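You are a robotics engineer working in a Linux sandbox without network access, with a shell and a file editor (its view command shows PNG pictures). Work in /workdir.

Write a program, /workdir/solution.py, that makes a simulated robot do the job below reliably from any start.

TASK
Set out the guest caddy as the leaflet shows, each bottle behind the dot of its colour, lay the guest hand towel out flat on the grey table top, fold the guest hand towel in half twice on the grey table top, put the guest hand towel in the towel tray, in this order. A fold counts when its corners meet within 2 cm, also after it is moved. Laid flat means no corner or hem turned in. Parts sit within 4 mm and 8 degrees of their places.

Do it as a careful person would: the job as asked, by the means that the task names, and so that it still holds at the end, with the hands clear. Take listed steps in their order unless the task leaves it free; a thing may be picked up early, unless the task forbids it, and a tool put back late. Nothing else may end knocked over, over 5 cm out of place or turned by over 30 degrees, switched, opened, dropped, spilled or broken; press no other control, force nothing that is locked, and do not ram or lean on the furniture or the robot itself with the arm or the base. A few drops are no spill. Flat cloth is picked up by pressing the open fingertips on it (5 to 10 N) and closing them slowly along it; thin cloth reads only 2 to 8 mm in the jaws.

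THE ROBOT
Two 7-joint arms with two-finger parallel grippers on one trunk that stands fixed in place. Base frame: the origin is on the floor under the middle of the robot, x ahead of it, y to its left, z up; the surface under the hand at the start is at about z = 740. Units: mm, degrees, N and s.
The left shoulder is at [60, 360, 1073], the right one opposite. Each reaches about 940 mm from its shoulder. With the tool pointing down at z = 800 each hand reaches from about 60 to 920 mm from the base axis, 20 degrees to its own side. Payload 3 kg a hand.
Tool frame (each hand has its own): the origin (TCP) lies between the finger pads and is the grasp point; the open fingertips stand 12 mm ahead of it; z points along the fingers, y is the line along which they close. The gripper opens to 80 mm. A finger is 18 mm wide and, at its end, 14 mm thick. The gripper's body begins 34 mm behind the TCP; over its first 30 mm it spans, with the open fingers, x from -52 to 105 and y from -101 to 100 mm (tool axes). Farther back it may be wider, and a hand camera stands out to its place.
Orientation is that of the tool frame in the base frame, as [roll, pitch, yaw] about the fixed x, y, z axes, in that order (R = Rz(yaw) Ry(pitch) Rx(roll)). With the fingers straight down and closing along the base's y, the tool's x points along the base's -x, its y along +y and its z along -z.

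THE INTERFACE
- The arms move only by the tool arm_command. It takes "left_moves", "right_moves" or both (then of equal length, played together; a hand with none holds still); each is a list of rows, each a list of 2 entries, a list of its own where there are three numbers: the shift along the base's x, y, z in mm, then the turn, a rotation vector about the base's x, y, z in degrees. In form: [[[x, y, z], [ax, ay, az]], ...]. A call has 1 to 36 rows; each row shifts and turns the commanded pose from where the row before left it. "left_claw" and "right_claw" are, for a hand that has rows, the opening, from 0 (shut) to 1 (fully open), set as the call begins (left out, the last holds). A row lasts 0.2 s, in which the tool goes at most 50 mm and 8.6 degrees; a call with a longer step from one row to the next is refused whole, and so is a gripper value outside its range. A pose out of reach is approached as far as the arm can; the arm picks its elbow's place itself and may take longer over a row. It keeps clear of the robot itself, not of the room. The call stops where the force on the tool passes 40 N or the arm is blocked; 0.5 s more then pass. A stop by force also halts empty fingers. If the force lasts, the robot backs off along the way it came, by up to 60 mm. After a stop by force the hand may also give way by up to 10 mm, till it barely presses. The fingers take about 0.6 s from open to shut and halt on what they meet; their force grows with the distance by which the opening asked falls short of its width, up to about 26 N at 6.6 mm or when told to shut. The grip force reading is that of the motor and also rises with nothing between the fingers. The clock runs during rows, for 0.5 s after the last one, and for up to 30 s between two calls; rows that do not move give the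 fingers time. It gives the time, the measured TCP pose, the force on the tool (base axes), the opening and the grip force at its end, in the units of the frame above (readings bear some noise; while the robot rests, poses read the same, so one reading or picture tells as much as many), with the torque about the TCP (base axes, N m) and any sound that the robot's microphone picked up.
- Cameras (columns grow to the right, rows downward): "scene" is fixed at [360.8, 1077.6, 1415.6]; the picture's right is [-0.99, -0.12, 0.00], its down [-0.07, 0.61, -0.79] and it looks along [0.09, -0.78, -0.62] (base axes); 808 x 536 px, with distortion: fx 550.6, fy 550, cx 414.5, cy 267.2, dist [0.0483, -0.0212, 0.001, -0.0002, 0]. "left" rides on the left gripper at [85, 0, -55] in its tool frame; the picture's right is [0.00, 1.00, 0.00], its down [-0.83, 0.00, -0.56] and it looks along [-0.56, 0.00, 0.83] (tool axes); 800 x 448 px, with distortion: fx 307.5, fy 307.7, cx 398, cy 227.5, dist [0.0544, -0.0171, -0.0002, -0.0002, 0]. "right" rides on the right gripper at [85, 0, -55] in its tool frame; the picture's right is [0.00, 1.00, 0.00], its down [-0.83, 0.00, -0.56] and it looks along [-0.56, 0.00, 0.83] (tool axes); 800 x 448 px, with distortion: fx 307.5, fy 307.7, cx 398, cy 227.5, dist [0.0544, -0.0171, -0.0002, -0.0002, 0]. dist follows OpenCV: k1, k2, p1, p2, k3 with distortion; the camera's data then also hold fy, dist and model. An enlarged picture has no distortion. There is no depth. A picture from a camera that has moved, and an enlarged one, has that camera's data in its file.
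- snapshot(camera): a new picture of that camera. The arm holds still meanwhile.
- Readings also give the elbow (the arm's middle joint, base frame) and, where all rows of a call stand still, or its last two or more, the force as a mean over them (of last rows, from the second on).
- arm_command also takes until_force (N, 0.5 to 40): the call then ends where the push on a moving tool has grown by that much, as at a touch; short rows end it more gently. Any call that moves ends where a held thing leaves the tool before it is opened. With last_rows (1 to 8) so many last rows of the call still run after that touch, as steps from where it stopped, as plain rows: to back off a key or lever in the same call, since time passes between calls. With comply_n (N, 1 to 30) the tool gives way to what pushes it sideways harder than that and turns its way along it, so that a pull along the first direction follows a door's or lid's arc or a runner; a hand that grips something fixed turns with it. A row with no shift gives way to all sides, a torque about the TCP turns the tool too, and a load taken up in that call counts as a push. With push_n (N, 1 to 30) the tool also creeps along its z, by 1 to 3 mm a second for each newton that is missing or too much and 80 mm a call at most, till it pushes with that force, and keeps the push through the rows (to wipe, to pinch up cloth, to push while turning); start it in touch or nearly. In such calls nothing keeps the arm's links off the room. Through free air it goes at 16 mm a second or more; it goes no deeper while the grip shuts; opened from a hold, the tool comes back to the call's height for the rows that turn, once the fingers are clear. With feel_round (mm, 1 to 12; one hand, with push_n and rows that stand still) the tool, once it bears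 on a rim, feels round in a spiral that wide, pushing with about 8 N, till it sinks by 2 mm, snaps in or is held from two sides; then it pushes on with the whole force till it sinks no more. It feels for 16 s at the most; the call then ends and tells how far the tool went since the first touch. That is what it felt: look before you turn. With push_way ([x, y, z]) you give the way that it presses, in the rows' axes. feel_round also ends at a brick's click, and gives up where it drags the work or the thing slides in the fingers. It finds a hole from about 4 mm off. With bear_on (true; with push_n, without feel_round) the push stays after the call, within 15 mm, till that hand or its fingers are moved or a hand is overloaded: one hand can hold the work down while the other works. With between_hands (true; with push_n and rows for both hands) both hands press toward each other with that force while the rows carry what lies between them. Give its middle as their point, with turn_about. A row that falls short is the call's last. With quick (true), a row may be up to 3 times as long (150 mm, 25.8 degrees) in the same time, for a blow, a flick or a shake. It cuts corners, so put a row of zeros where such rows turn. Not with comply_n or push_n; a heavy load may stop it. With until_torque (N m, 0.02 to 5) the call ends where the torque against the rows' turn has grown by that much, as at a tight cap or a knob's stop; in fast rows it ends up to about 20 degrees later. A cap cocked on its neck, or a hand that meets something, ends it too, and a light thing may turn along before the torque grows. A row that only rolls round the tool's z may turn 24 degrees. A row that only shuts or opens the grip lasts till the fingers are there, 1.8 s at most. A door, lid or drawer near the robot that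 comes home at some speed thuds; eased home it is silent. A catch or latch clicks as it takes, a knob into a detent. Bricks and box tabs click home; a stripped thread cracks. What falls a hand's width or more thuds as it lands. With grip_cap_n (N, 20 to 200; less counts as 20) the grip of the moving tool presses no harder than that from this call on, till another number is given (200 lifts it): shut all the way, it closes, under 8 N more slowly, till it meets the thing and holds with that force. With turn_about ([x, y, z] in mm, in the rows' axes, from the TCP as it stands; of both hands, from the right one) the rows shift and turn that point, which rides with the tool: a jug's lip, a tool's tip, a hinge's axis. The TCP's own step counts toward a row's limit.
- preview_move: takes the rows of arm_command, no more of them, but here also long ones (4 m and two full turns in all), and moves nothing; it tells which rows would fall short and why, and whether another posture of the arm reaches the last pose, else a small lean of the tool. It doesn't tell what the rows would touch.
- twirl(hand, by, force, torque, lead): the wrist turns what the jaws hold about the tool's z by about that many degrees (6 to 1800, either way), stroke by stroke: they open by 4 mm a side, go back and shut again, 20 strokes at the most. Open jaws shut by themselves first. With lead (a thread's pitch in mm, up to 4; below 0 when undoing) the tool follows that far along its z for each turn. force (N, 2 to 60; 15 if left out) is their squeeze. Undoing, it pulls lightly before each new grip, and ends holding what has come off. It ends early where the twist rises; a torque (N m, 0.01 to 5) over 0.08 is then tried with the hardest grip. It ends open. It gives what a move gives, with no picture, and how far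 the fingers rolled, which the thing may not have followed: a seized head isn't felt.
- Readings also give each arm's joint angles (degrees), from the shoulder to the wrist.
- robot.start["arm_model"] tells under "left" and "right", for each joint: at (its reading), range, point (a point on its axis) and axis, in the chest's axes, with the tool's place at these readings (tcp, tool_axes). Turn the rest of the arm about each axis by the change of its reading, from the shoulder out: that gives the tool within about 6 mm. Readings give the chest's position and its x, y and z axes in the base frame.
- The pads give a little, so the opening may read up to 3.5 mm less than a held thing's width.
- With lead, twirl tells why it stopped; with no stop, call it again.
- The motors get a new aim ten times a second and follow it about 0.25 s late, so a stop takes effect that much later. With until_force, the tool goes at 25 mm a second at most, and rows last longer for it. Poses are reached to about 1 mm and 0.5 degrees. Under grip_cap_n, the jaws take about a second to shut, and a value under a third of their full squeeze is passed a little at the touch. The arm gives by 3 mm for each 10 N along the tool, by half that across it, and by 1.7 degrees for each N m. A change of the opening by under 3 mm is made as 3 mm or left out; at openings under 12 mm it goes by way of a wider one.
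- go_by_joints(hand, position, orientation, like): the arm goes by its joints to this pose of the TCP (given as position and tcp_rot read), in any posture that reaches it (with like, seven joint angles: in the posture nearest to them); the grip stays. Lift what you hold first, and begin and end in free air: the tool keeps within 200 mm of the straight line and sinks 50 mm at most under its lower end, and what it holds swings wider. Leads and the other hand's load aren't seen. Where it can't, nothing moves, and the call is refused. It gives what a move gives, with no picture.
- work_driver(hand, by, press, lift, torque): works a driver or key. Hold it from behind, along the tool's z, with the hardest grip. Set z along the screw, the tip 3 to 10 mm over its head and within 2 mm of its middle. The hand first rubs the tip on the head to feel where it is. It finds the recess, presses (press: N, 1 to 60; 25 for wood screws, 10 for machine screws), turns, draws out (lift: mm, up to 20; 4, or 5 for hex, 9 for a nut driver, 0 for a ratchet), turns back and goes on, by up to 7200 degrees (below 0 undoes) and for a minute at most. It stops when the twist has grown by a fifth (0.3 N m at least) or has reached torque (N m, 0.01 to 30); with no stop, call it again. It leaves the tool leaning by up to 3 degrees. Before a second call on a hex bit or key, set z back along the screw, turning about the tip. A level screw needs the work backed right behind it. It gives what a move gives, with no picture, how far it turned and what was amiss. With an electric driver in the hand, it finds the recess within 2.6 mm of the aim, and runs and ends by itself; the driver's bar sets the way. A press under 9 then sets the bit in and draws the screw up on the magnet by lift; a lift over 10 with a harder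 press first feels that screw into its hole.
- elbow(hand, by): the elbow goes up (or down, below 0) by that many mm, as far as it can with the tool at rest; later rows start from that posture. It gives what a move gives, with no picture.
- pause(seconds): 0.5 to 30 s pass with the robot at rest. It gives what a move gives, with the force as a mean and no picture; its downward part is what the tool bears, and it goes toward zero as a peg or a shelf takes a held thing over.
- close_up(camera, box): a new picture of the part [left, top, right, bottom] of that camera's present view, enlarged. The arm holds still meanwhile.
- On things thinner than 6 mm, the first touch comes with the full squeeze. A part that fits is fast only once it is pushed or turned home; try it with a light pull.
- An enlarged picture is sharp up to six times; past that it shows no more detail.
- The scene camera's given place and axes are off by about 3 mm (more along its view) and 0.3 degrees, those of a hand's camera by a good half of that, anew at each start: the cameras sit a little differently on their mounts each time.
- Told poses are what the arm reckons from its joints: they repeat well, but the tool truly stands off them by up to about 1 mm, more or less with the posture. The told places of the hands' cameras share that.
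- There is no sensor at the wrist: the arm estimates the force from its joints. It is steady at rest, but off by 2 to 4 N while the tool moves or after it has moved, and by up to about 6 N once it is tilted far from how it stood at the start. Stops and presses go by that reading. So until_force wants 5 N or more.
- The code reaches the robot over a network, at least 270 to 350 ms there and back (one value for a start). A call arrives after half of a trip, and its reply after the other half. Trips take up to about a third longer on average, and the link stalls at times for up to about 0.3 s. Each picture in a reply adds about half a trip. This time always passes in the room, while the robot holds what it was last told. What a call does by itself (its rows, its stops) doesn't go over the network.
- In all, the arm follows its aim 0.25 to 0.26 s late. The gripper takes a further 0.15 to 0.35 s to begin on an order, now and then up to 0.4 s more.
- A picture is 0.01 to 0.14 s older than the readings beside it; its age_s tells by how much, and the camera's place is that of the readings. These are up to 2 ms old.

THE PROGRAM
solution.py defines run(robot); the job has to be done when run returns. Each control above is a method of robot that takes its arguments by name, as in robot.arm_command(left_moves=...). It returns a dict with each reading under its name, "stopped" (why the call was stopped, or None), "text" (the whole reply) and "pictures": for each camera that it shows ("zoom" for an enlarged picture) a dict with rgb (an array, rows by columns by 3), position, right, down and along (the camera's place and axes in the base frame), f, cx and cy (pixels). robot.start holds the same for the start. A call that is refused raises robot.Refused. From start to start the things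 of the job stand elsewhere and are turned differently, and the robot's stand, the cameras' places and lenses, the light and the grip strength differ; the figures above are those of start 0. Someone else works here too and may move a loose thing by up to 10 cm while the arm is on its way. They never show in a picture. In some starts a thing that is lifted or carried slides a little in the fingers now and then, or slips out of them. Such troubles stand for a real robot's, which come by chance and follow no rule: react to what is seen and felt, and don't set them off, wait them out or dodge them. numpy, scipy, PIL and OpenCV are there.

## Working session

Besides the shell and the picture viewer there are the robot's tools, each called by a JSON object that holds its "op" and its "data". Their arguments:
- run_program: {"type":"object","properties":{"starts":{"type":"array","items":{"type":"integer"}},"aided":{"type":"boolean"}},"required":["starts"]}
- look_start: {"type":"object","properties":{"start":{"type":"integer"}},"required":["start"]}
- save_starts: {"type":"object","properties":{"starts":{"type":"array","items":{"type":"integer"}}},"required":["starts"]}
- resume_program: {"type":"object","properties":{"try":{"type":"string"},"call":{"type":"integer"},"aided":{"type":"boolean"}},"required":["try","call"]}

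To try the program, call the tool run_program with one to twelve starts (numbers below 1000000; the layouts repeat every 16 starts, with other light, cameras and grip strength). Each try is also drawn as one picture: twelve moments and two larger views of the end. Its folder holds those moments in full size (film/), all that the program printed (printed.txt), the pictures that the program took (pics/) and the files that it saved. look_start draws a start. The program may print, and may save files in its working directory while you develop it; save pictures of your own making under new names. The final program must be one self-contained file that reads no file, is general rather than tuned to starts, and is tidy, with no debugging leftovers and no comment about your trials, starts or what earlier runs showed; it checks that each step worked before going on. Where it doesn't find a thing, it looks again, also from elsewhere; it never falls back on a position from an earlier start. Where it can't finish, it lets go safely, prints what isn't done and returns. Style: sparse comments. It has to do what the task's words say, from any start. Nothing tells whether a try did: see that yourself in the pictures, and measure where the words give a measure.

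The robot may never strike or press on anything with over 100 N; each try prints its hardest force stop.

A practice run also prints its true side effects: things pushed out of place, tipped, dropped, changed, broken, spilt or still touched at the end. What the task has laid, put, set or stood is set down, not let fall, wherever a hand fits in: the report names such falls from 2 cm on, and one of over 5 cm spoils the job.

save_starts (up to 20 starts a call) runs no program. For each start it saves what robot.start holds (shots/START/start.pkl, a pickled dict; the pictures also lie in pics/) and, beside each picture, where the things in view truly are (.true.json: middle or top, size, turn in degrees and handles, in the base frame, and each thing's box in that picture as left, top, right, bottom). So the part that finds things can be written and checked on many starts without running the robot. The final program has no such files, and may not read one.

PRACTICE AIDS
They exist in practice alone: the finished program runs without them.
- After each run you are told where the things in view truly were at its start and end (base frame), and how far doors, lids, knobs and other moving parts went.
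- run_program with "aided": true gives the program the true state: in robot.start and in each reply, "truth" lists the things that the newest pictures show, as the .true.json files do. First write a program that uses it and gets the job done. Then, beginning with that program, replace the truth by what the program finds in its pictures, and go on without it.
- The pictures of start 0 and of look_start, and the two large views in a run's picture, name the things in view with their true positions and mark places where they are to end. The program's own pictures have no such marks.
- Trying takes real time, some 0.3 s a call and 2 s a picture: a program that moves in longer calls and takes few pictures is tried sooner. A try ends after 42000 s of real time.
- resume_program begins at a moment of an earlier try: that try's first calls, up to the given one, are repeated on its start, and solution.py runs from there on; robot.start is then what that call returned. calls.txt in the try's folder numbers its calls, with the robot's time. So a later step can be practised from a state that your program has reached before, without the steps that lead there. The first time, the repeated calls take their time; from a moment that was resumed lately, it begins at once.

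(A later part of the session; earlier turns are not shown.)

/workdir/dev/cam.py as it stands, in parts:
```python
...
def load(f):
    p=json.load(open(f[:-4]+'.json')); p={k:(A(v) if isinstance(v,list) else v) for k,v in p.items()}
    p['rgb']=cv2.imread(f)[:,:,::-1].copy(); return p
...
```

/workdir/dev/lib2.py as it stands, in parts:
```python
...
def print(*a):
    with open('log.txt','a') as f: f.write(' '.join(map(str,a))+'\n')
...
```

View /workdir/dev/a.png

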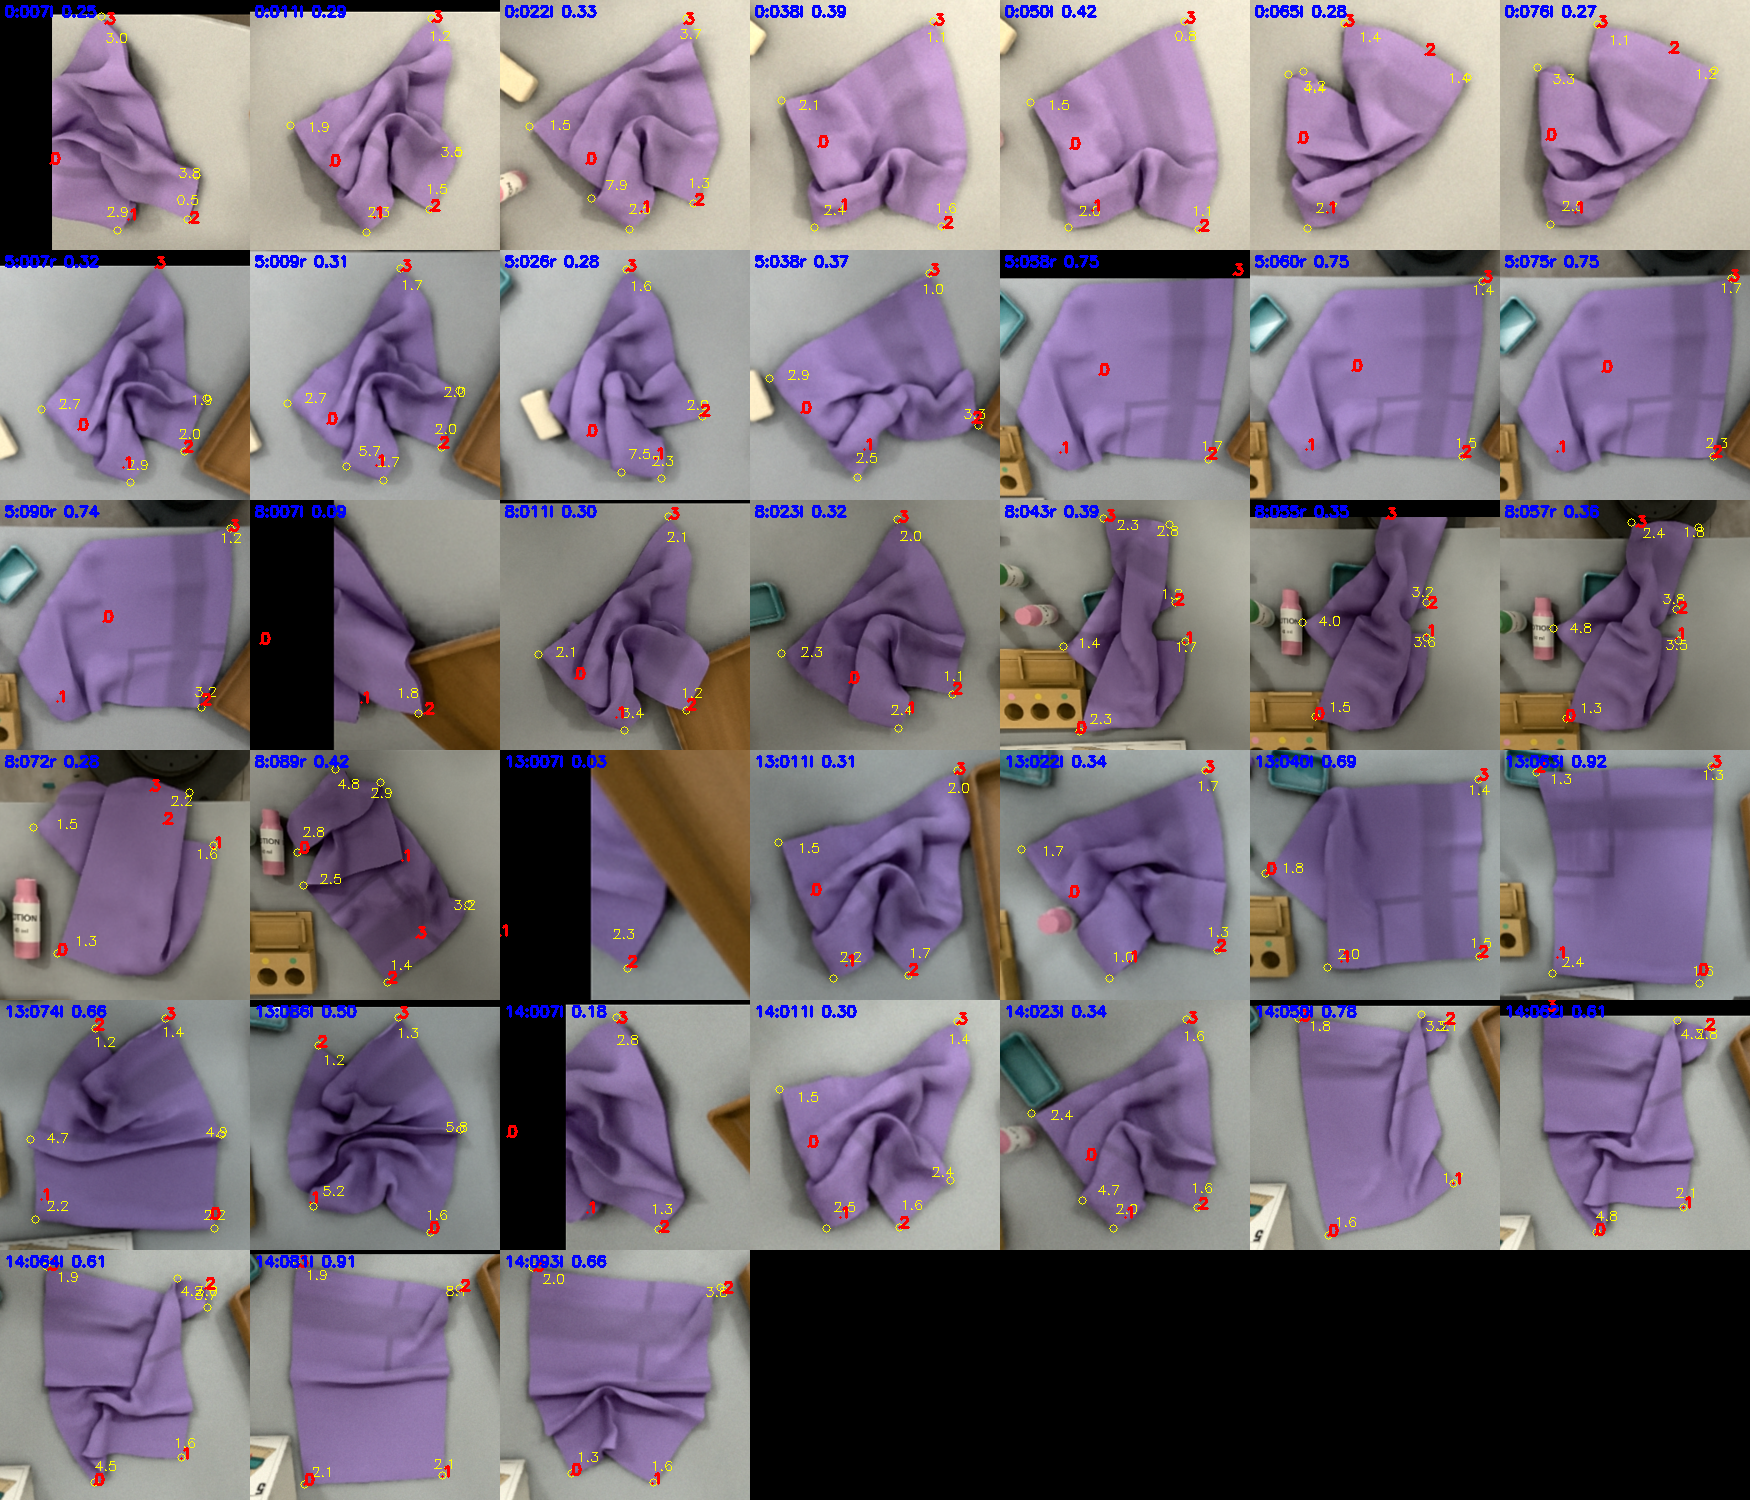

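```bash
cd /workdir && ls runs/022_start5/film && cat src/d_bench.py && sed -n 1,310p src/b_sight.py
```

```text
00_0s.png
01_11s.png
02_37s.png
03_49s.png
04_73s.png
05_85s.png
06_108s.png
07_123s.png
08_151s.png
09_177s.png
10_220s.png
11_238s.png
# ---------------------------------------------------------------- the table

PARKED = {hand: vec(330, 680 * SIDE[hand], 1080, 10 * SIDE[hand], 0, 0) for hand in HANDS}
UPRIGHT_ARM = [-50, -10, 0, 135, 0, 55, -40]


def yaws(limit, step):
    return [turn(z=angle) for angle in range(-limit, limit + 1, step)]


class Bench:
    """What is known of the table and of the things on it."""

    def __init__(self, robot):
        self.arms = Arms(robot)
        self.eyes = Eyes(self.arms)
        self.parts = make_parts()
        self.caddy = self.leaflet = self.tray = self.edge = None
        self.rest = []
        self.cloth = np.zeros((0, 2))

    def headroom(self):
        """The height at which an empty hand passes over all parts."""
        return max([TABLE + 92] + [part.block(part.frame).top for part in self.parts if part.frame is not None]) + 60

    def park(self, hand):
        if norm((self.arms.pose(hand) - PARKED[hand])[:3]) > 30:
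            if self.arms.travel(hand, PARKED[hand], 980, gap=80) and abs(self.arms.now[hand + "_joint angles"][2]) > 18:
                self.arms.by_joints(hand, PARKED[hand], like=UPRIGHT_ARM)

    def look_at(self, xy, distance=450, hand=None):
        hand = hand or HANDS[int(xy[1] < 60)]
        poses = [looking(vec(xy, TABLE), distance, yaw, slant)
                 for slant in (4, 16, 30, -8, -20) for yaw in (0, azimuth(hand, xy))]
        self.park(OTHER[hand])
        self.arms.travel(hand, min(poses, key=lambda pose: strain(hand, pose)), 980, gap=80)
        return self.eyes.look(hand)

    def bodies(self, but=None):
        return [body for part in self.parts if part is not but and part.frame is not None for body in part.bodies()]

    def spot_caddy(self, view, hidden=()):
        view, best = view.without(self.bodies() + list(hidden)), (0, 0, None)
        if self.caddy is not None:
            frame, score = fit(CADDY, self.caddy, [view], on_table(7, 2.5))
            best = score, 1, frame
        if best[0] < 0.5:
            spots = lattice((250, 850), (-900, 300), step=8)
            found = search(CADDY, [view], spots, TABLE, yaws(40, 5), on_table(10, 4), least=0.15)
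            best = max([best] + found, key=lambda f: f[0])
        if best[0] < 0.42:
            return False
        for part in self.parts:
            if part.home:
                part.frame = best[2] @ np.linalg.inv(self.caddy) @ part.frame
        self.caddy = best[2]
        return True

    def spot_leaflet(self, views):
        spots = self.caddy[:2, 3] + lattice((80, 260), (-240, 240), step=7)
        found = search(LEAFLET, views, spots, TABLE, yaws(16, 2), on_table(10, 2), least=0.15)
        if found and found[0][0] > 0.3:
            self.leaflet = found[0][2]

    def spot_edge(self, view):
        y = view.eye[1]
        found = search(TABLE_EDGE, [view], lattice((120, self.caddy[0, 3] - 70), (y, y), step=4), TABLE, [np.eye(3)],
                       [slide((1, 0, 0), 6), pivot((0, 0, 1), 2)], least=0.4, tries=1)
        if found and found[0][0] > 0.4:
            self.edge = found[0][2][0, 3]
        return self.edge is not None

    def spot_tray(self, views):
        found = search(TRAY, views, lattice((250, 850), (-150, 900), step=14), TABLE, yaws(90, 10), on_table(14, 6), 0.5)
        if found and found[0][0] > 0.22:
            self.tray = found[0][2]
            return True
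        return False

    def spot_cloth(self, view):
        mask = cv2.morphologyEx(np.uint8(view.mask("purple")) & view.open, cv2.MORPH_OPEN, np.ones((15, 15)))
        points = view.onto(np.argwhere(mask[::4, ::4])[:, ::-1] * 4, TABLE + 12) if mask.any() else np.zeros((0, 2))
        self.cloth = np.unique((points / 20).round(), axis=0) * 20

    def get_bearings(self):
        views = itertools.chain(self.eyes.first.values(), (self.look_at(vec(520, y)) for y in (-300, -600, 0, 300)))
        if not any(self.spot_caddy(view) for view in views):
            raise GiveUp("the caddy isn't found")
        views = (self.look_at(self.caddy[:2, 3] - (back, -150)) for back in (220, 320, 420))
        if not any(self.spot_edge(view) for view in itertools.chain(self.eyes.first.values(), views)):
            raise GiveUp("the table's edge isn't found")
        views = [*self.eyes.first.values(), self.look_at(self.caddy[:2, 3] - (100, 0))]
        self.spot_caddy(views[-1])
        self.spot_leaflet(views)
        self.spot_tray([self.eyes.first["left"], self.eyes.look("left")])
        return views[-1]

    def fixtures(self):
        """Blocks for the things that are to stay where they are."""
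        yaw = heading(self.caddy[:, 0])
        blocks = [Block(carry(self.caddy, (x, y, 0)), TABLE + top, half, yaw) for x, y, top, half in (
            (0, 0, CADDY_FLOOR, (67, 125)), (32, 0, CADDY_PLATE, (35, 125)), (*DISH_SEAT, 14, (30, 47)))]
        front = self.caddy @ upright((95, 0), 0) if self.leaflet is None else self.leaflet
        blocks += [Block(carry(front, (97 + 12 * k, 0, 0)), TABLE + min(265, 24 * (k + 1) / LEAFLET_LEAN),
                         (97 - 12 * k, 340 if self.leaflet is None else 210), heading(front[:, 0])) for k in range(6)]
        if self.tray is not None:
            blocks.append(Block(self.tray[:3, 3], TABLE + 35, (131, 96), heading(self.tray[:, 0]), 14))
        return blocks + self.rest

    def blocks(self, but=None):
        return self.fixtures() + [p.block(p.frame) for p in self.parts if p is not but and p.frame is not None]


# ---------------------------------------------------------------- pictures

# Hue, its tolerance and least saturation, in the plane (log R/G, log B/G) with the table at 0.
COLOURS = {"pink": (15, 20, 0.22), "purple": (62, 22, 0.22), "teal": (180, 20, 0.2), "green": (-137, 20, 0.25),
           "yellow": (-83, 12, 0.45), "wood": (-61, 14, 0.33), "cream": (-72, 36, 0.06)}
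OPPONENT = np.float32([[0.33, 0.34, 0.33], [1, -1, 0], [0, 0.8, -0.8]])
EDGE_HALF = 0.03


class View:
    """A picture, balanced so that the table is grey with brightness 1, and its camera."""

    def __init__(self, picture, tint=np.float32(1), shift=(0, 0, 0)):
        self.camera = rigid(np.column_stack([picture[k] for k in ("right", "down", "along")]), picture["position"])
        self.camera[:3, 3] = carry(self.camera, shift)
        self.focal, self.centre = vec(picture["f"], picture.get("fy", picture["f"])), vec(picture["cx"], picture["cy"])
        self.dist = vec(picture.get("dist", np.zeros(5)))
        rgb = (picture["rgb"].astype(np.float32) + 3) / tint
        soft = cv2.GaussianBlur(rgb, (0, 0), 1.0)
        red, blue = np.log(soft[..., 0] / soft[..., 1]), np.log(soft[..., 2] / soft[..., 1])
        self.hue, self.saturation = np.degrees(np.arctan2(blue, red)), np.hypot(red, blue)
        plain = soft[:290, :, 1][self.saturation[:290] < 0.05]
        level = np.median(plain) if plain.size > 2000 else 170.0
        self.bright = soft[..., 1] / level
        self.image = cv2.GaussianBlur(rgb / level, (0, 0), 0.7) @ OPPONENT.T
        self.open = np.ones(self.hue.shape, np.uint8)
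        self.open[:2] = self.open[-2:] = self.open[:, :2] = self.open[:, -2:] = 0
        self.masks, self.slopes = {}, None

    @property
    def eye(self):
        return self.camera[:3, 3]

    def pixels(self, points):
        local = (points - self.eye) @ self.camera[:3, :3]
        flat = local[..., :2] / np.maximum(local[..., 2:], 1)
        r2 = np.minimum((flat ** 2).sum(-1, keepdims=True), 3)
        bent = flat * (1 + r2 * (self.dist[0] + r2 * self.dist[1]) + 2 * flat @ self.dist[[3, 2], None])
        return (bent + r2 * self.dist[[3, 2]]) * self.focal + self.centre

    def onto(self, pixels, z):
        """Where the rays through these pixels meet the height z."""
        lens = np.array([[self.focal[0], 0, self.centre[0]], [0, self.focal[1], self.centre[1]], [0, 0, 1]])
        flat = cv2.undistortPoints(np.asarray(pixels, float).reshape(-1, 1, 2), lens, self.dist)
        rays = at_height(flat.reshape(-1, 2), 1) @ self.camera[:3, :3].T
        return self.eye[:2] + rays[:, :2] * (z - self.eye[2]) / np.minimum(rays[:, 2:], -0.02)

    def index(self, pixels):
        rows, columns = self.open.shape
        return (np.clip(pixels[..., 1] + 0.5, 0, rows - 1).astype(int),
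                np.clip(pixels[..., 0] + 0.5, 0, columns - 1).astype(int))

    def hide(self, points):
        """Takes what lies behind this convex body out of the view."""
        points = points[(points - self.eye) @ self.camera[:3, 2] > 15]
        if len(points) > 2:
            cv2.fillConvexPoly(self.open, cv2.convexHull(np.int32(self.pixels(points).clip(-4000, 4000))), 0)

    def without(self, bodies):
        view = copy.copy(self)
        view.open = self.open.copy()
        for body in bodies:
            view.hide(body)
        return view

    def mask(self, colour):
        if colour not in self.masks:
            if colour == "table":
                found = (self.saturation < 0.07) & (self.bright > 0.45) & (self.bright < 1.3)
            elif colour == "white":
                found = (self.saturation < 0.2) & (self.bright > 1.13)
            elif colour == "pale":
                ground = cv2.medianBlur(np.uint8(self.bright.clip(0, 1.7) * 150), 151) / 150
                found = (self.bright > 1.04 * ground) & (self.saturation < 0.13)
            elif colour == "ridge":
                size = int(9 * self.focal[0] / max(self.eye[2] - 825, 100)) | 1
                kernel = cv2.getStructuringElement(cv2.MORPH_ELLIPSE, (size + 2, size + 2))
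                found = (cv2.morphologyEx(self.bright, cv2.MORPH_TOPHAT, kernel) > 0.04) & (self.saturation < 0.2)
            else:
                hue, tolerance, least = COLOURS[colour]
                found = (np.abs(wrap(self.hue - hue)) < tolerance) & (self.saturation > least)
                if colour == "cream":
                    found &= (self.saturation < 0.3) & (self.bright > 1)
            self.masks[colour] = found
        return self.masks[colour]

    def shows(self, colour, points):
        where = self.index(self.pixels(points))
        return self.mask(colour)[where] & (self.open[where] > 0)

    def edginess(self, pixels, normals):
        """From 0 to 1, how strong an edge lies across each normal."""
        if self.slopes is None:
            dx, dy = (cv2.Sobel(self.image, cv2.CV_32F, i, 1 - i, scale=1 / 8) for i in (1, 0))
            xx, xy, yy = (cv2.blur((a * b).sum(-1), (3, 3)) for a, b in ((dx, dx), (dx, dy), (dy, dy)))
            self.slopes = np.dstack([xx + yy, xx - yy, 2 * xy])
        where = self.index(pixels)
        total, even, odd = np.moveaxis(self.slopes[where], -1, 0)
        agree = (even * (normals[:, 0] ** 2 - normals[:, 1] ** 2) + odd * 2 * normals.prod(1)) / (total + 1e-9)
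        strength = np.sqrt(total)
        return np.where(self.open[where], strength / (strength + EDGE_HALF) * np.maximum(agree, 0) ** 2, 0.15)

    def edge_near(self, pixels, normals, span):
        """Offset along each normal of the best edge within the span, and its strength."""
        steps = np.arange(-span - 1.5, span + 1.6, 0.5)
        grid = (pixels[:, None] + steps[:, None] * normals[:, None]).astype(np.float32)
        along = left_of(normals)[:, None].astype(np.float32)
        profile = sum(cv2.remap(self.image, grid + k * along, None, cv2.INTER_LINEAR, borderMode=cv2.BORDER_REPLICATE)
                      for k in (-1, 0, 1)) / 3
        slope, steps = norm(profile[:, 4:] - profile[:, :-4], axis=2) / 2, steps[2:-2]
        before, here, after = slope[:, :-2], slope[:, 1:-1], slope[:, 2:]
        merit = here * ((here >= before) & (here >= after)) * (1 - 0.5 * (steps[1:-1] / span) ** 2)
        pick = np.arange(len(pixels)), merit.argmax(1)
        fine = (after - before)[pick] / np.maximum((2 * here - before - after)[pick], 1e-6) / 4
        return steps[1:-1][pick[1]] + fine.clip(-0.25, 0.25), merit[pick] / (merit[pick] + EDGE_HALF)


# ---------------------------------------------------------------- fitting shapes to pictures

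def ring(radius, z, half=(0, 0), middle=(0, 0), count=32):
    """A closed level loop: a circle, or a rectangle with corners of that radius."""
    spokes = way((np.arange(count + 1) + 0.5) * 360 / count)
    return at_height(vec(middle) + np.sign(spokes) * half + radius * spokes, z)


def spaced(view, frame, line, spacing=4.0):
    """Evenly spaced points of a line of the shape, with their pixels and normals in the picture."""
    line = np.vstack([np.linspace(a, b, 2 + int(norm(b - a) // 20))[:-1] for a, b in zip(line, line[1:])] + [line[-1:]])
    run = vec(0, np.cumsum(norm(np.diff(view.pixels(carry(frame, line)).clip(-100, 900), axis=0), axis=1)))
    count = int(np.clip(run[-1] / spacing, 2, 120))
    at = (np.arange(count) + 0.5) * run[-1] / count
    points, back, forth = (np.column_stack([np.interp(at + d, run, c) for c in line.T]) for d in (0, -0.7, 0.7))
    pixels, back, forth = (view.pixels(carry(frame, p)) for p in (points, back, forth))
    return points, pixels, left_of(unit(forth - back))


class Shape:
    """How a thing looks: convex bodies give its outline, lines on its top are always seen, bands round
    its z axis from their side. Probes are (colour, points that have it, points that don't); it may have
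    others for when it has fallen over."""

    def __init__(self, bodies=(), lines=(), bands=(), probes=(), fallen=None):
        self.bodies, self.lines, self.bands, self.probes, self.fallen = bodies, lines, bands, probes, fallen or probes

    def probes_for(self, rotation):
        return self.probes if stands(rotation) else self.fallen

    def edges(self, view, frame):
        eye = carry(np.linalg.inv(frame), view.eye)
        found = [spaced(view, frame, line) for line in self.lines]
        for band in self.bands:
            points, pixels, normals = spaced(view, frame, band)
            facing = (unit(points[:, :2]) * unit(eye - points)[:, :2]).sum(1) > 0.12
            found.append((points[facing], pixels[facing], normals[facing]))
        shadows = [np.float32(view.pixels(carry(frame, body))) for body in self.bodies]
        hulls = [cv2.convexHull(shadow, returnPoints=False).ravel() for shadow in shadows]
        for i, (body, hull) in enumerate(zip(self.bodies, hulls)):
            points, pixels, normals = spaced(view, frame, body[np.append(hull, hull[0])])
            others = [shadows[k][hulls[k]] for k in range(len(hulls)) if k != i]
            outer = np.array([all(cv2.pointPolygonTest(o, tuple(p), True) < -0.1 for o in others) for p in pixels])
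            found.append((points[outer], pixels[outer], normals[outer]))
        points, pixels, normals = map(np.vstack, zip(*found))
        seen = view.open[view.index(pixels)] > 0
        return carry(frame, points[seen]), pixels[seen], normals[seen], seen.mean()

    def likeness(self, view, rotation, origins):
        """From 0 to 1, how well the colours agree for the shape at each origin."""
        total, probes = 0, self.probes_for(rotation)
        for colour, inside, outside in probes:
            have, lack = (view.shows(colour, origins[:, None] + p @ rotation.T).mean(1) for p in (inside, outside))
            total = total + have - lack
        return total / len(probes)

    def matches(self, view, frame):
        return float(self.likeness(view, frame[:3, :3], frame[None, :3, 3])[0])


def slide(direction, span):
    return vec(direction, 0, 0, 0), span


def pivot(axis, span):
    return vec(0, 0, 0, axis), span


def on_table(span, angle=0.0):
    return [slide((1, 0, 0), span), slide((0, 1, 0), span)] + [pivot((0, 0, 1), angle)] * bool(angle)


def fit(shape, frame, views, freedoms, about=None):
    """Moves the frame within its freedoms till the shape's edges lie on those of the pictures.
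    Gives the frame and a score from 0 to 1."""
    twists, spans = np.array([f[0] for f in freedoms]), vec([f[1] for f in freedoms])
    about = frame[:3, 3].copy() if about is None else about

    def motion(amounts):
        twist = amounts @ twists
        rotation = turn(*twist[3:])
        return rigid(rotation, about + twist[:3] - rotation @ about)

    score, total = 0.0, np.zeros(len(spans))
    for coarse, span in ((1, 0), (4, 0), (0, 3.0), (0, 2.0), (0, 1.5), (0, 1.5)):
        nudges = [motion(total + 0.1 * e) @ np.linalg.inv(motion(total)) for e in np.eye(len(spans))]
        sights = []
        for view in views:
            points, pixels, normals, _ = shape.edges(view, motion(total) @ frame)
            if len(points) >= 10:
                drift = np.stack([view.pixels(carry(nudge, points)) - pixels for nudge in nudges]) * 10
                sights.append((view, pixels, normals, drift))
        if not sights:
            return frame, 0.0
        across = np.vstack([(drift * normals).sum(-1).T for _, _, normals, drift in sights])
        if coarse:
            counts = np.maximum(spans / coarse * np.sqrt((across ** 2).mean(0)) / 1.1, 0.6)
            counts = (counts * min(1, (6000 / np.prod(2 * counts + 1)) ** (1 / len(spans)))).round()
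            steps = [np.arange(-n, n + 1) * s / coarse / max(n, 1) for n, s in zip(counts, spans)]
            grid = np.stack(np.meshgrid(*steps), -1).reshape(-1, len(spans))
            some = slice(None, None, len(across) // 150 + 1)
            merit = np.hstack([view.edginess(pixels[some] + np.tensordot(grid, drift[:, some], 1), normals[some])
                               for view, pixels, normals, drift in sights]).mean(1)
            total += grid[np.argmax(merit - 0.01 * ((grid / spans) ** 2).sum(1))]
            continue
        offset, strength = np.hstack([view.edge_near(pixels, normals, span) for view, pixels, normals, _ in sights])
        change = np.zeros(len(spans))
        for _ in range(4):
            weight = strength / (1 + ((offset - across @ change) / (0.3 * span)) ** 2)
            stiffness = across.T @ (across * weight[:, None]) + np.diag(1 / spans ** 2)
            change = np.linalg.solve(stiffness, across.T @ (offset * weight) - total / spans ** 2)
        total += change
        score = np.mean(strength * (np.abs(offset - across @ change) < 1.0))
    return motion(total) @ frame, float(score)


def search(shape, views, spots, z, rotations, freedoms, least=0.3, tries=3):
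    """Looks for a shape at these spots of the table; gives (edge score, colour score, frame), best first."""
    origins, guesses = at_height(spots, z), []
    for rotation in rotations:
        colour, inside, _ = shape.probes_for(rotation)[0]
        seeds = origins[:, None] + inside[::len(inside) // 5] @ rotation.T
        near = origins[sum(view.shows(colour, seeds).sum(1) for view in views) > 1]
        likeness = sum(shape.likeness(view, rotation, near) for view in views)
        guesses += [(likeness[i], near[i], rotation) for i in np.argsort(-likeness)[:150] if likeness[i] > least]
    found, tried = [], []
    for _, origin, rotation in sorted(guesses, key=lambda guess: -guess[0]):
        if len(tried) < tries and all(norm(origin - other) > 14 for other in tried):
            tried.append(origin)
            frame, score = fit(shape, rigid(rotation, origin), views, freedoms)
            found.append((score, sum(shape.matches(view, frame) for view in views), frame))
    return sorted(found, key=lambda f: -f[0] - 0.5 * f[1])


def box(x, y, z):
    return lattice(x, y, z, step=1000)


def sides(*corners):
    return [np.array(pair, float) for pair in zip(corners, corners[1:])]


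PADS = Shape(lines=[np.array(line) * (1, side, 1) for side in (1, -1) for line in (
    [(9, 41.5, 9.55), (9, 48, 9.55)], [(9, 49.6, 8), (9, 49.6, -4)], [(7, 48.7, -5.35), (-7, 48.7, -5.35)],
    [(-9, 48, -5.2), (-9, 41.5, -5.2)], [(-9, 40.35, -4), (-9, 40.35, 0)])])
PADS_BIAS = vec(-0.15, -0.6, 0.5)


def table_tint(picture):
    """The colour that the grey table has in this camera."""
    pixels = lattice((8, 790), (8, 296), step=5).astype(int)
    x = View(picture).onto(pixels, TABLE)[:, 0]
    pixels = pixels[np.abs(x - 510) <= max(110, np.percentile(np.abs(x - 510), 15))]
    rgb = cv2.blur(picture["rgb"], (5, 5))[pixels[:, 1], pixels[:, 0]] + 3.0
    chroma, mode = np.log(rgb[:, ::2] / rgb[:, 1:2]), np.zeros(2)
    for width in (0.16, 0.1, 0.06, 0.04, 0.03, 0.03):
        away = norm(chroma - mode, axis=1)
        mode = np.median(chroma[away <= max(width, np.percentile(away, 3))], 0)
    return np.float32(np.exp([mode[0], 0, mode[1]]))


def looking(target, distance, yaw, slant):
    """A pose from which the hand's camera sees the target, well clear of the fingers."""
    pose = vec(0, 0, 0, yaw, (slant - 24) * way(yaw))
    pose[:3] = target - axes(pose) @ (CAMERA_AT + distance * turn(y=-24)[:, 2])
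    return pose


class Eyes:
    """The hand cameras; the place of each is set right by the sight of its own finger pads."""

    def __init__(self, arms):
        self.arms, self.tint, self.shift, self.first = arms, {}, {}, {}
        for hand in HANDS:
            picture, tool = arms.robot.start["pictures"][hand], arms.frame(hand)
            self.tint[hand] = table_tint(picture)
            view = View(picture, self.tint[hand])
            seen, score = fit(PADS, tool, [view], [slide(*f) for f in zip(view.camera[:3, :3].T, (7, 7, 12))])
            self.shift[hand] = ((tool - seen)[:3, 3] @ view.camera[:3, :3] + PADS_BIAS) * (score > 0.45)
            self.first[hand] = self.view(hand, picture)

    def view(self, hand, picture):
        view = View(picture, self.tint[hand], self.shift[hand])
        for each in HANDS:
            for finger in np.split(fingers(self.arms.gap(each)), 2):
                view.hide(carry(self.arms.frame(each), finger))
        view.hide(carry(self.arms.frame(OTHER[hand]), PALM))
        return view

    def look(self, hand):
        return self.view(hand, self.arms.robot.snapshot(camera=hand)["pictures"][hand])
```

```bash
cd /workdir && python -c "
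from PIL import Image
a=Image.open('runs/022_start5/film/09_177s.png'); b=Image.open('runs/022_start5/film/10_220s.png'); print(a.size)
c=Image.new('RGB',(a.width*2,a.height)); c.paste(a,(0,0)); c.paste(b,(a.width,0)); c.save('dev/b.png')"; for n in 004 007 009 026 038 060; do python -c "
import json
for t in json.load(open('runs/022_start5/truth_$n.json')):
    if t['name']=='towel tray' and 'centre' in t: print('$n',t['centre'],t['yaw'],t['size'])"; done
```

```text
(640, 400)
```

View /workdir/dev/b.png

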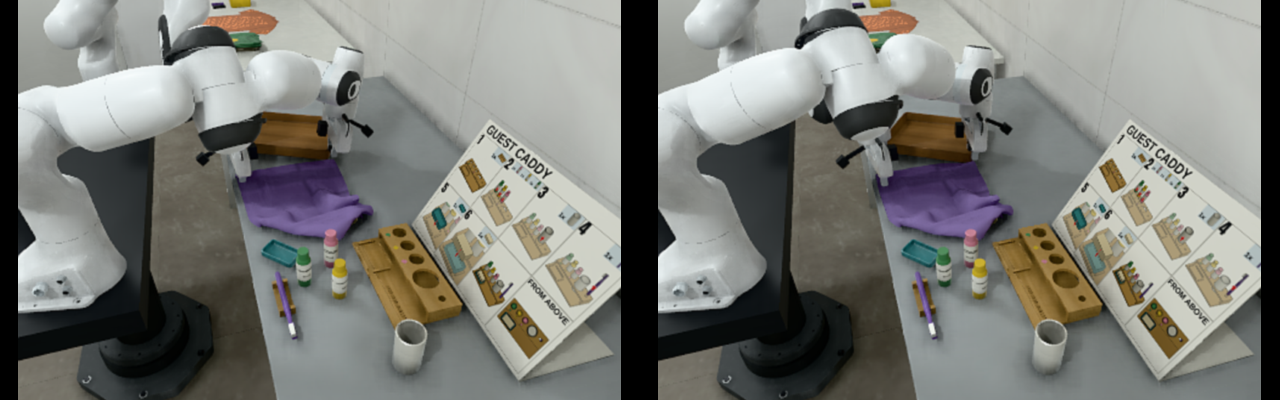

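```bash
cd /workdir && python - <<'E'
import json,glob
for s in (5,3):
  for f in sorted(glob.glob(f'runs/022_start{s}/truth_*.json')):
    print(f[-8:-5],[ (t.get('centre') or t.get('top'),t.get('yaw')) for t in json.load(open(f)) if t['name']=='towel tray'],end=' ')
  print()
E
sed -n 1,171p src/c_things.py
```

```text
004 [([592.0, 119.0, 746.0], -115.0)] 005 [([592.0, 119.0, 746.0], -115.0)] 007 [([592.0, 119.0, 746.0], -115.0)] 009 [([592.0, 119.0, 746.0], -115.0)] 026 [([592.0, 119.0, 746.0], -115.0)] 038 [([592.0, 119.0, 746.0], -115.0)] 058 [([592.0, 119.0, 746.0], -115.0)] 060 [([592.0, 119.0, 746.0], -115.0)] 075 [([600.0, 100.0, 746.0], -118.0)] 090 [([611.0, 79.0, 746.0], -121.0)] 
004 [([488.0, 505.0, 746.0], -81.0), ([488.0, 505.0, 757.0], -81.0)] 006 [([488.0, 505.0, 746.0], -81.0), ([488.0, 505.0, 757.0], -81.0)] 007 [([488.0, 505.0, 746.0], -81.0), ([488.0, 505.0, 757.0], -81.0)] 011 [([488.0, 505.0, 746.0], -81.0)] 030 [([488.0, 505.0, 746.0], -81.0)] 033 [([488.0, 505.0, 746.0], -81.0), ([488.0, 505.0, 757.0], -81.0)] 034 [([488.0, 505.0, 746.0], -81.0), ([488.0, 505.0, 757.0], -81.0)] 039 [([488.0, 505.0, 746.0], -81.0), ([488.0, 505.0, 757.0], -81.0)] 040 [([488.0, 505.0, 746.0], -81.0), ([488.0, 505.0, 757.0], -81.0)] 042 [([488.0, 505.0, 746.0], -81.0), ([488.0, 505.0, 757.0], -81.0)] 043 [([488.0, 505.0, 746.0], -81.0), ([488.0, 505.0, 757.0], -81.0)] 049 [([488.0, 505.0, 746.0], -81.0), ([488.0, 505.0, 757.0], -81.0)] 052 [([488.0, 505.0, 746.0], -81.0), ([488.0, 505.0, 757.0], -81.0)] 055 [([488.0, 505.0, 746.0], -81.0), ([488.0, 505.0, 757.0], -81.0)] 059 [([488.0, 505.0, 746.0], -81.0), ([488.0, 505.0, 757.0], -81.0)] 060 [([488.0, 505.0, 746.0], -81.0), ([488.0, 505.0, 757.0], -81.0)] 065 [([488.0, 505.0, 746.0], -81.0), ([488.0, 505.0, 757.0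], -81.0)] 066 [([488.0, 505.0, 746.0], -81.0), ([488.0, 505.0, 757.0], -81.0)] 068 [([488.0, 505.0, 746.0], -81.0), ([488.0, 505.0, 757.0], -81.0)] 069 [([488.0, 505.0, 746.0], -81.0), ([488.0, 505.0, 757.0], -81.0)] 076 [([493.0, 521.0, 746.0], -84.0), ([493.0, 521.0, 757.0], -84.0)] 080 [([493.0, 521.0, 746.0], -84.0), ([493.0, 521.0, 757.0], -84.0)] 
# ---------------------------------------------------------------- the things

# In the caddy's frame, x leads away from the robot and z starts at the table.
CADDY_FLOOR, CADDY_PLATE = 8.0, 34.4
DOTS = [vec(8.7, y, CADDY_PLATE) for y in (10, 54, 98)]
BOTTLE_COLOURS = ("green", "yellow", "pink")
BOTTLE_HOLE_X = 36.5
BEAKER_HOLE, BRUSH_HOLE, DISH_SEAT = vec(30.4, -46), vec(36.6, -102), vec(-36.2, 66.1)


def level(x, y, z, step):
    return lattice(x, y, (z, z), step=step)


def rectangle(x, y, z):
    return sides(*[(x[i], y[k], z) for i, k in ((0, 0), (0, 1), (1, 1), (1, 0), (0, 0))])


CADDY = Shape(
    lines=rectangle((-3.2, 66.7), (-124.7, 124.7), CADDY_PLATE)
    + sides((-30, -124.7, 8), (-67, -124.7, 8), (-67, 20, 8)) + sides((-67, 124.7, 8), (-30, 124.7, 8))
    + rectangle((-66.3, -62), (30.5, 101.7), 14) + rectangle((-55.7, -16.7), (18.7, 23.2), 14)
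    + rectangle((-55.7, -16.7), (109, 113.4), 14)
    + [ring(15.9, CADDY_PLATE, middle=(BOTTLE_HOLE_X, dot[1])) for dot in DOTS]
    + [ring(5.4, CADDY_PLATE, middle=dot[:2]) for dot in DOTS]
    + [ring(26.9, CADDY_PLATE, middle=BEAKER_HOLE), ring(7, CADDY_PLATE, middle=BRUSH_HOLE)],
    probes=[("wood", np.vstack([level((2, 62), (-120, 120), 34, 30), level((-62, -40), (-120, 120), 8, 30)]),
             np.vstack([level((-76, -76), (-120, 120), 0, 30), level((74, 74), (-120, 120), 34, 30),
                        level((-60, 60), (-136, -136), 20, 20), level((-60, 60), (136, 136), 20, 20)]))])

# The leaflet's frame lies at the middle of its front edge; its face leans back.
LEAFLET_LEAN = 0.545
LEAFLET_MARGIN = np.array([(z * LEAFLET_LEAN, y, z) for z, y in lattice((4, 12), (-205, 205), step=10)])
LEAFLET_ROUND = np.vstack([level((-10, -10), (-205, 205), 0, 10), level((0, 6), (216, 250), 0, 6),
                           level((0, 6), (-250, -216), 0, 6)])
LEAFLET = Shape(lines=sides((60, -210, 110), (0, -210, 1), (0, 210, 1), (60, 210, 110)),
                probes=[("white", LEAFLET_MARGIN, LEAFLET_ROUND), ("table", LEAFLET_ROUND, LEAFLET_MARGIN)])

TABLE_EDGE = Shape(lines=sides((0, -220, 0), (0, 220, 0)),
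                   probes=[("table", level((8, 30), (-220, 220), 0, 22), level((-30, -8), (-220, 220), 0, 22))])

TRAY = Shape(bodies=[np.vstack([ring(14, z, (131, 96)) for z in (0, 35)])],
             probes=[("wood", np.vstack([level((-120, 120), (-84, 84), 10, 45), ring(10, 30, (128, 93), count=16)]),
                      np.array([(x, y, 17) for x, y in lattice((-168, 168), (-133, 133), step=34)
                                if abs(x) > 160 or abs(y) > 125]))])


def spine(*heights):
    return np.array([(0, 0, z) for z in heights], float)


def flanks(radius, length):
    """Points round a lying thing."""
    return np.vstack([lattice((x, x), (0, 0), (8, length - 8), step=20) for x in (-radius - 7, radius + 7)]
                     + [spine(-12, length + 12)])


def bottle_shape(colour):
    top = np.vstack([ring(8.5, 92, count=10), ring(3, 92, count=4), ring(8, 70, count=6)])
    return Shape([np.vstack([ring(13.5, 0), ring(15.05, 2), ring(15.05, 66.5), ring(11.5, 75)]),
                  np.vstack([ring(11.5, 75), ring(11.5, 90.3), ring(10.7, 91.3)])],
                 bands=[ring(15.05, 19), ring(15.05, 64)], probes=[(colour, top, ring(27, 84, count=12))],
                 fallen=[(colour, spine(5, 9, 13, 69, 73, 77, 81, 85, 88) + (0, 5, 0),
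                          np.vstack([flanks(15, 92), spine(26, 32, 40, 48, 56) + (0, 15, 0)]))])


BEAKER = Shape([np.vstack([ring(25.2, 0), ring(26.2, 83.7)])], lines=[ring(23.05, 83.7)], bands=[ring(26.2, 83.7)],
               probes=[("ridge", ring(24.6, 84, count=24), ring(17, 84, count=12))],
               fallen=[("pale", lattice((-10, 10), (24, 24), (8, 76), step=10), flanks(28, 84))])
BRUSH = Shape([np.vstack([ring(3.5, 0, count=12), ring(5.75, 3, count=12), ring(5.75, 104, count=12),
                          ring(3.3, 137, count=12)]),
               box((-5.3, 5.3), (-0.6, 1.1), (137, 166.5)), box((-4.4, 4.4), (2, 13.7), (143, 166))],
              lines=sides((-4.4, 13.7, 143), (4.4, 13.7, 143), (4.4, 13.7, 166), (-4.4, 13.7, 166), (-4.4, 13.7, 143)),
              probes=[("purple", lattice((0, 0), (0, 0), (4, 130), step=8),
                       np.array([(x, 0, z) for z in range(10, 170, 25) for x in (-14, 14)] + [(0, 0, -10), (0, 12, 154)]))])
DISH = Shape([np.vstack([ring(9.5, 13, (16, 32.8)), ring(9.5, 0, (14.6, 32.6))])], lines=[ring(4, 14.4, (17.2, 34.3))],
             probes=[("teal", level((-20, 20), (-36, 36), 12, 12), ring(6, 8, (30, 47), count=8))])
SOAP = Shape([np.vstack([ring(0.3 + 6.5 * math.cos(a), 11 + side * (4.5 + 6.5 * math.sin(a)), (11.3, 26.2))
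                         for a in (0, 0.5, 1, 1.57) for side in (1, -1)])],
             probes=[("cream", level((-12, 12), (-27, 27), 22, 9),
                      np.array([(x, y, 12) for x, y in lattice((-30, 30), (-45, 45), step=15)
                                if abs(x) > 29 or abs(y) > 44]))])


def lying(yaw):
    """A thing's z axis along the table toward yaw, with its y axis up."""
    return turn(z=yaw + 90) @ turn(x=90)


def from_above(tips, pitch):
    """A grip with the lowest edge of the fingertips at this point of the thing."""
    rotation = turn(y=pitch) @ DOWNWARD
    return rigid(rotation, vec(tips) + (0, 0, 9 * abs(rotation[2, 0])) - FINGERTIP * rotation[:, 2])


def along_brush(where, tilt, side, low, roll=0):
    """A grip from the side of the bristles, or so far round; a low one leaves room for the table under the brush."""
    rotation = turn(x=tilt - 90) @ turn(z=side) @ DOWNWARD
    reach = FINGERTIP * abs(rotation[1, 2]) + 9 * abs(rotation[1, 0])
    across = 6 * np.sign(roll) * (where > 140)
    return upright((0, 0), 0, roll) @ rigid(rotation, (across, reach - 4.7 if low else 1, where))


def end_on(height, pitch, yaw=0, back=0.0):
    rotation = turn(z=yaw) @ turn(y=pitch) @ DOWNWARD
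    return rigid(rotation, vec(0, 0, height) - back * rotation[:, 2])


class Part:
    """A loose part. Grips are (cost, the tool's frame in the part's); turns about z leave it looking the same.
    Rests are the (height, rotations) in which it may be found. It goes to its seat, over a rim that much higher."""

    def __init__(self, name, shape, size, width, spread, grips, turns, rests, seat=None, rim=26.4):
        self.name, self.shape, self.width, self.spread, self.seat, self.rim = name, shape, width, spread, seat, rim
        self.half, self.radius, self.height = vec(size[:2]), size[2], size[3]
        self.grips, self.turns, self.rests, self.round = grips, turns, rests, len(turns) > 2
        self.frame, self.home, self.strayed = None, False, False

    def middle(self):
        return carry(self.frame, (0, 0, self.height / 2))

    def bodies(self, frame=None):
        return [carry(self.frame if frame is None else frame, body) for body in self.shape.bodies]

    def outline(self):
        return np.vstack([*self.shape.bodies, lattice((0, 0), (0, 0), (0, self.height))])

    def block(self, frame):
        if stands(frame):
            return Block(frame[:3, 3], frame[2, 3] + self.height, self.half, heading(frame[:, 0]), self.radius)
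        middle = carry(frame, (0, 0, self.height / 2))
        return Block(middle, middle[2] + self.radius, (self.height / 2 - self.radius, 0), heading(frame[:, 2]), self.radius)

    def freedoms(self, frame, span):
        if stands(frame):
            return on_table(span, 0 if self.round else 9)
        return on_table(span, 5) + [pivot(frame[:3, 2], 20)] * (not self.round)

    def leeway(self, frame):
        """The freedoms of a part that may rest on other things."""
        level = np.eye(3)[:2] if stands(frame) else [vec(left_of(unit(frame[:2, 2])), 0)]
        return self.freedoms(frame, 3) + [slide((0, 0, 1), 8)] + [pivot(axis, 12) for axis in level]


def round_part(name, shape, radius, height, grip_height, seat=None):
    grips = [(0.4 * abs(pitch), end_on(grip_height + abs(pitch) / 5, pitch)) for pitch in range(-48, 49, 12)]
    grips += [(30 + rise, end_on(grip_height - 6 + rise, pitch, back=3)) for pitch in (-76, -67, 67, 76) for rise in (0, 20)]
    rests = [(TABLE, [np.eye(3)]), (TABLE + radius, [lying(a) for a in range(0, 360, 10)])]
    return Part(name, shape, (0, 0, radius, height), 2 * radius, 2 * radius + 22, grips, range(0, 360, 15), rests, seat)


def make_parts():
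    """In the leaflet's order."""
    flat = [(TABLE, [turn(z=a) for a in range(0, 180, 12)])]
    pitches = (0, -10, 10, -20, 20, -30, 30)
    by_head = [(0.5 * abs(tilt - 15) + 8 * low, along_brush(151, tilt, 90, low, roll))
               for tilt in (0, 5, 10, 15, 20, 25) for low in (False, True) for roll in (0, -90, 90)]
    by_handle = [(60 + abs(tilt) / 2, along_brush(62, tilt, side, True, roll))
                 for tilt in (0, -15, 15, -30, 30) for side in (90, -90) for roll in (0, -90, 90)]
    by_top = [(0.4 * abs(pitch), end_on(156, pitch, side)) for pitch in (0, -15, 15, -30, 30) for side in (90, -90)]
    brush_rests = [(z, [lying(a) for a in range(0, 360, 5)]) for z in (757, TABLE + 5.7)]
    return [round_part(colour + " bottle", bottle_shape(colour), 15, 92, 64) for colour in BOTTLE_COLOURS] + [
        round_part("beaker", BEAKER, 26, 85, 70, vec(BEAKER_HOLE, CADDY_FLOOR)),
        Part("toothbrush", BRUSH, (0, 0, 6, 168), 10.5, 30, by_head + by_handle + by_top, [0], brush_rests,
             vec(BRUSH_HOLE, CADDY_FLOOR)),
        Part("soap dish", DISH, (19, 36, 6, 16), 3.6, 20, [(0.8 * abs(p), from_above((0, 40.1, 8), p)) for p in pitches],
             [0, 180], flat, vec(DISH_SEAT, CADDY_FLOOR), 6),
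        Part("soap", SOAP, (14, 29, 4, 22), 66, 80, [(0.8 * abs(p), from_above((0, 0, 10), p)) for p in pitches],
             [0, 180], flat, vec(DISH_SEAT, CADDY_FLOOR + 7), 9)]
```

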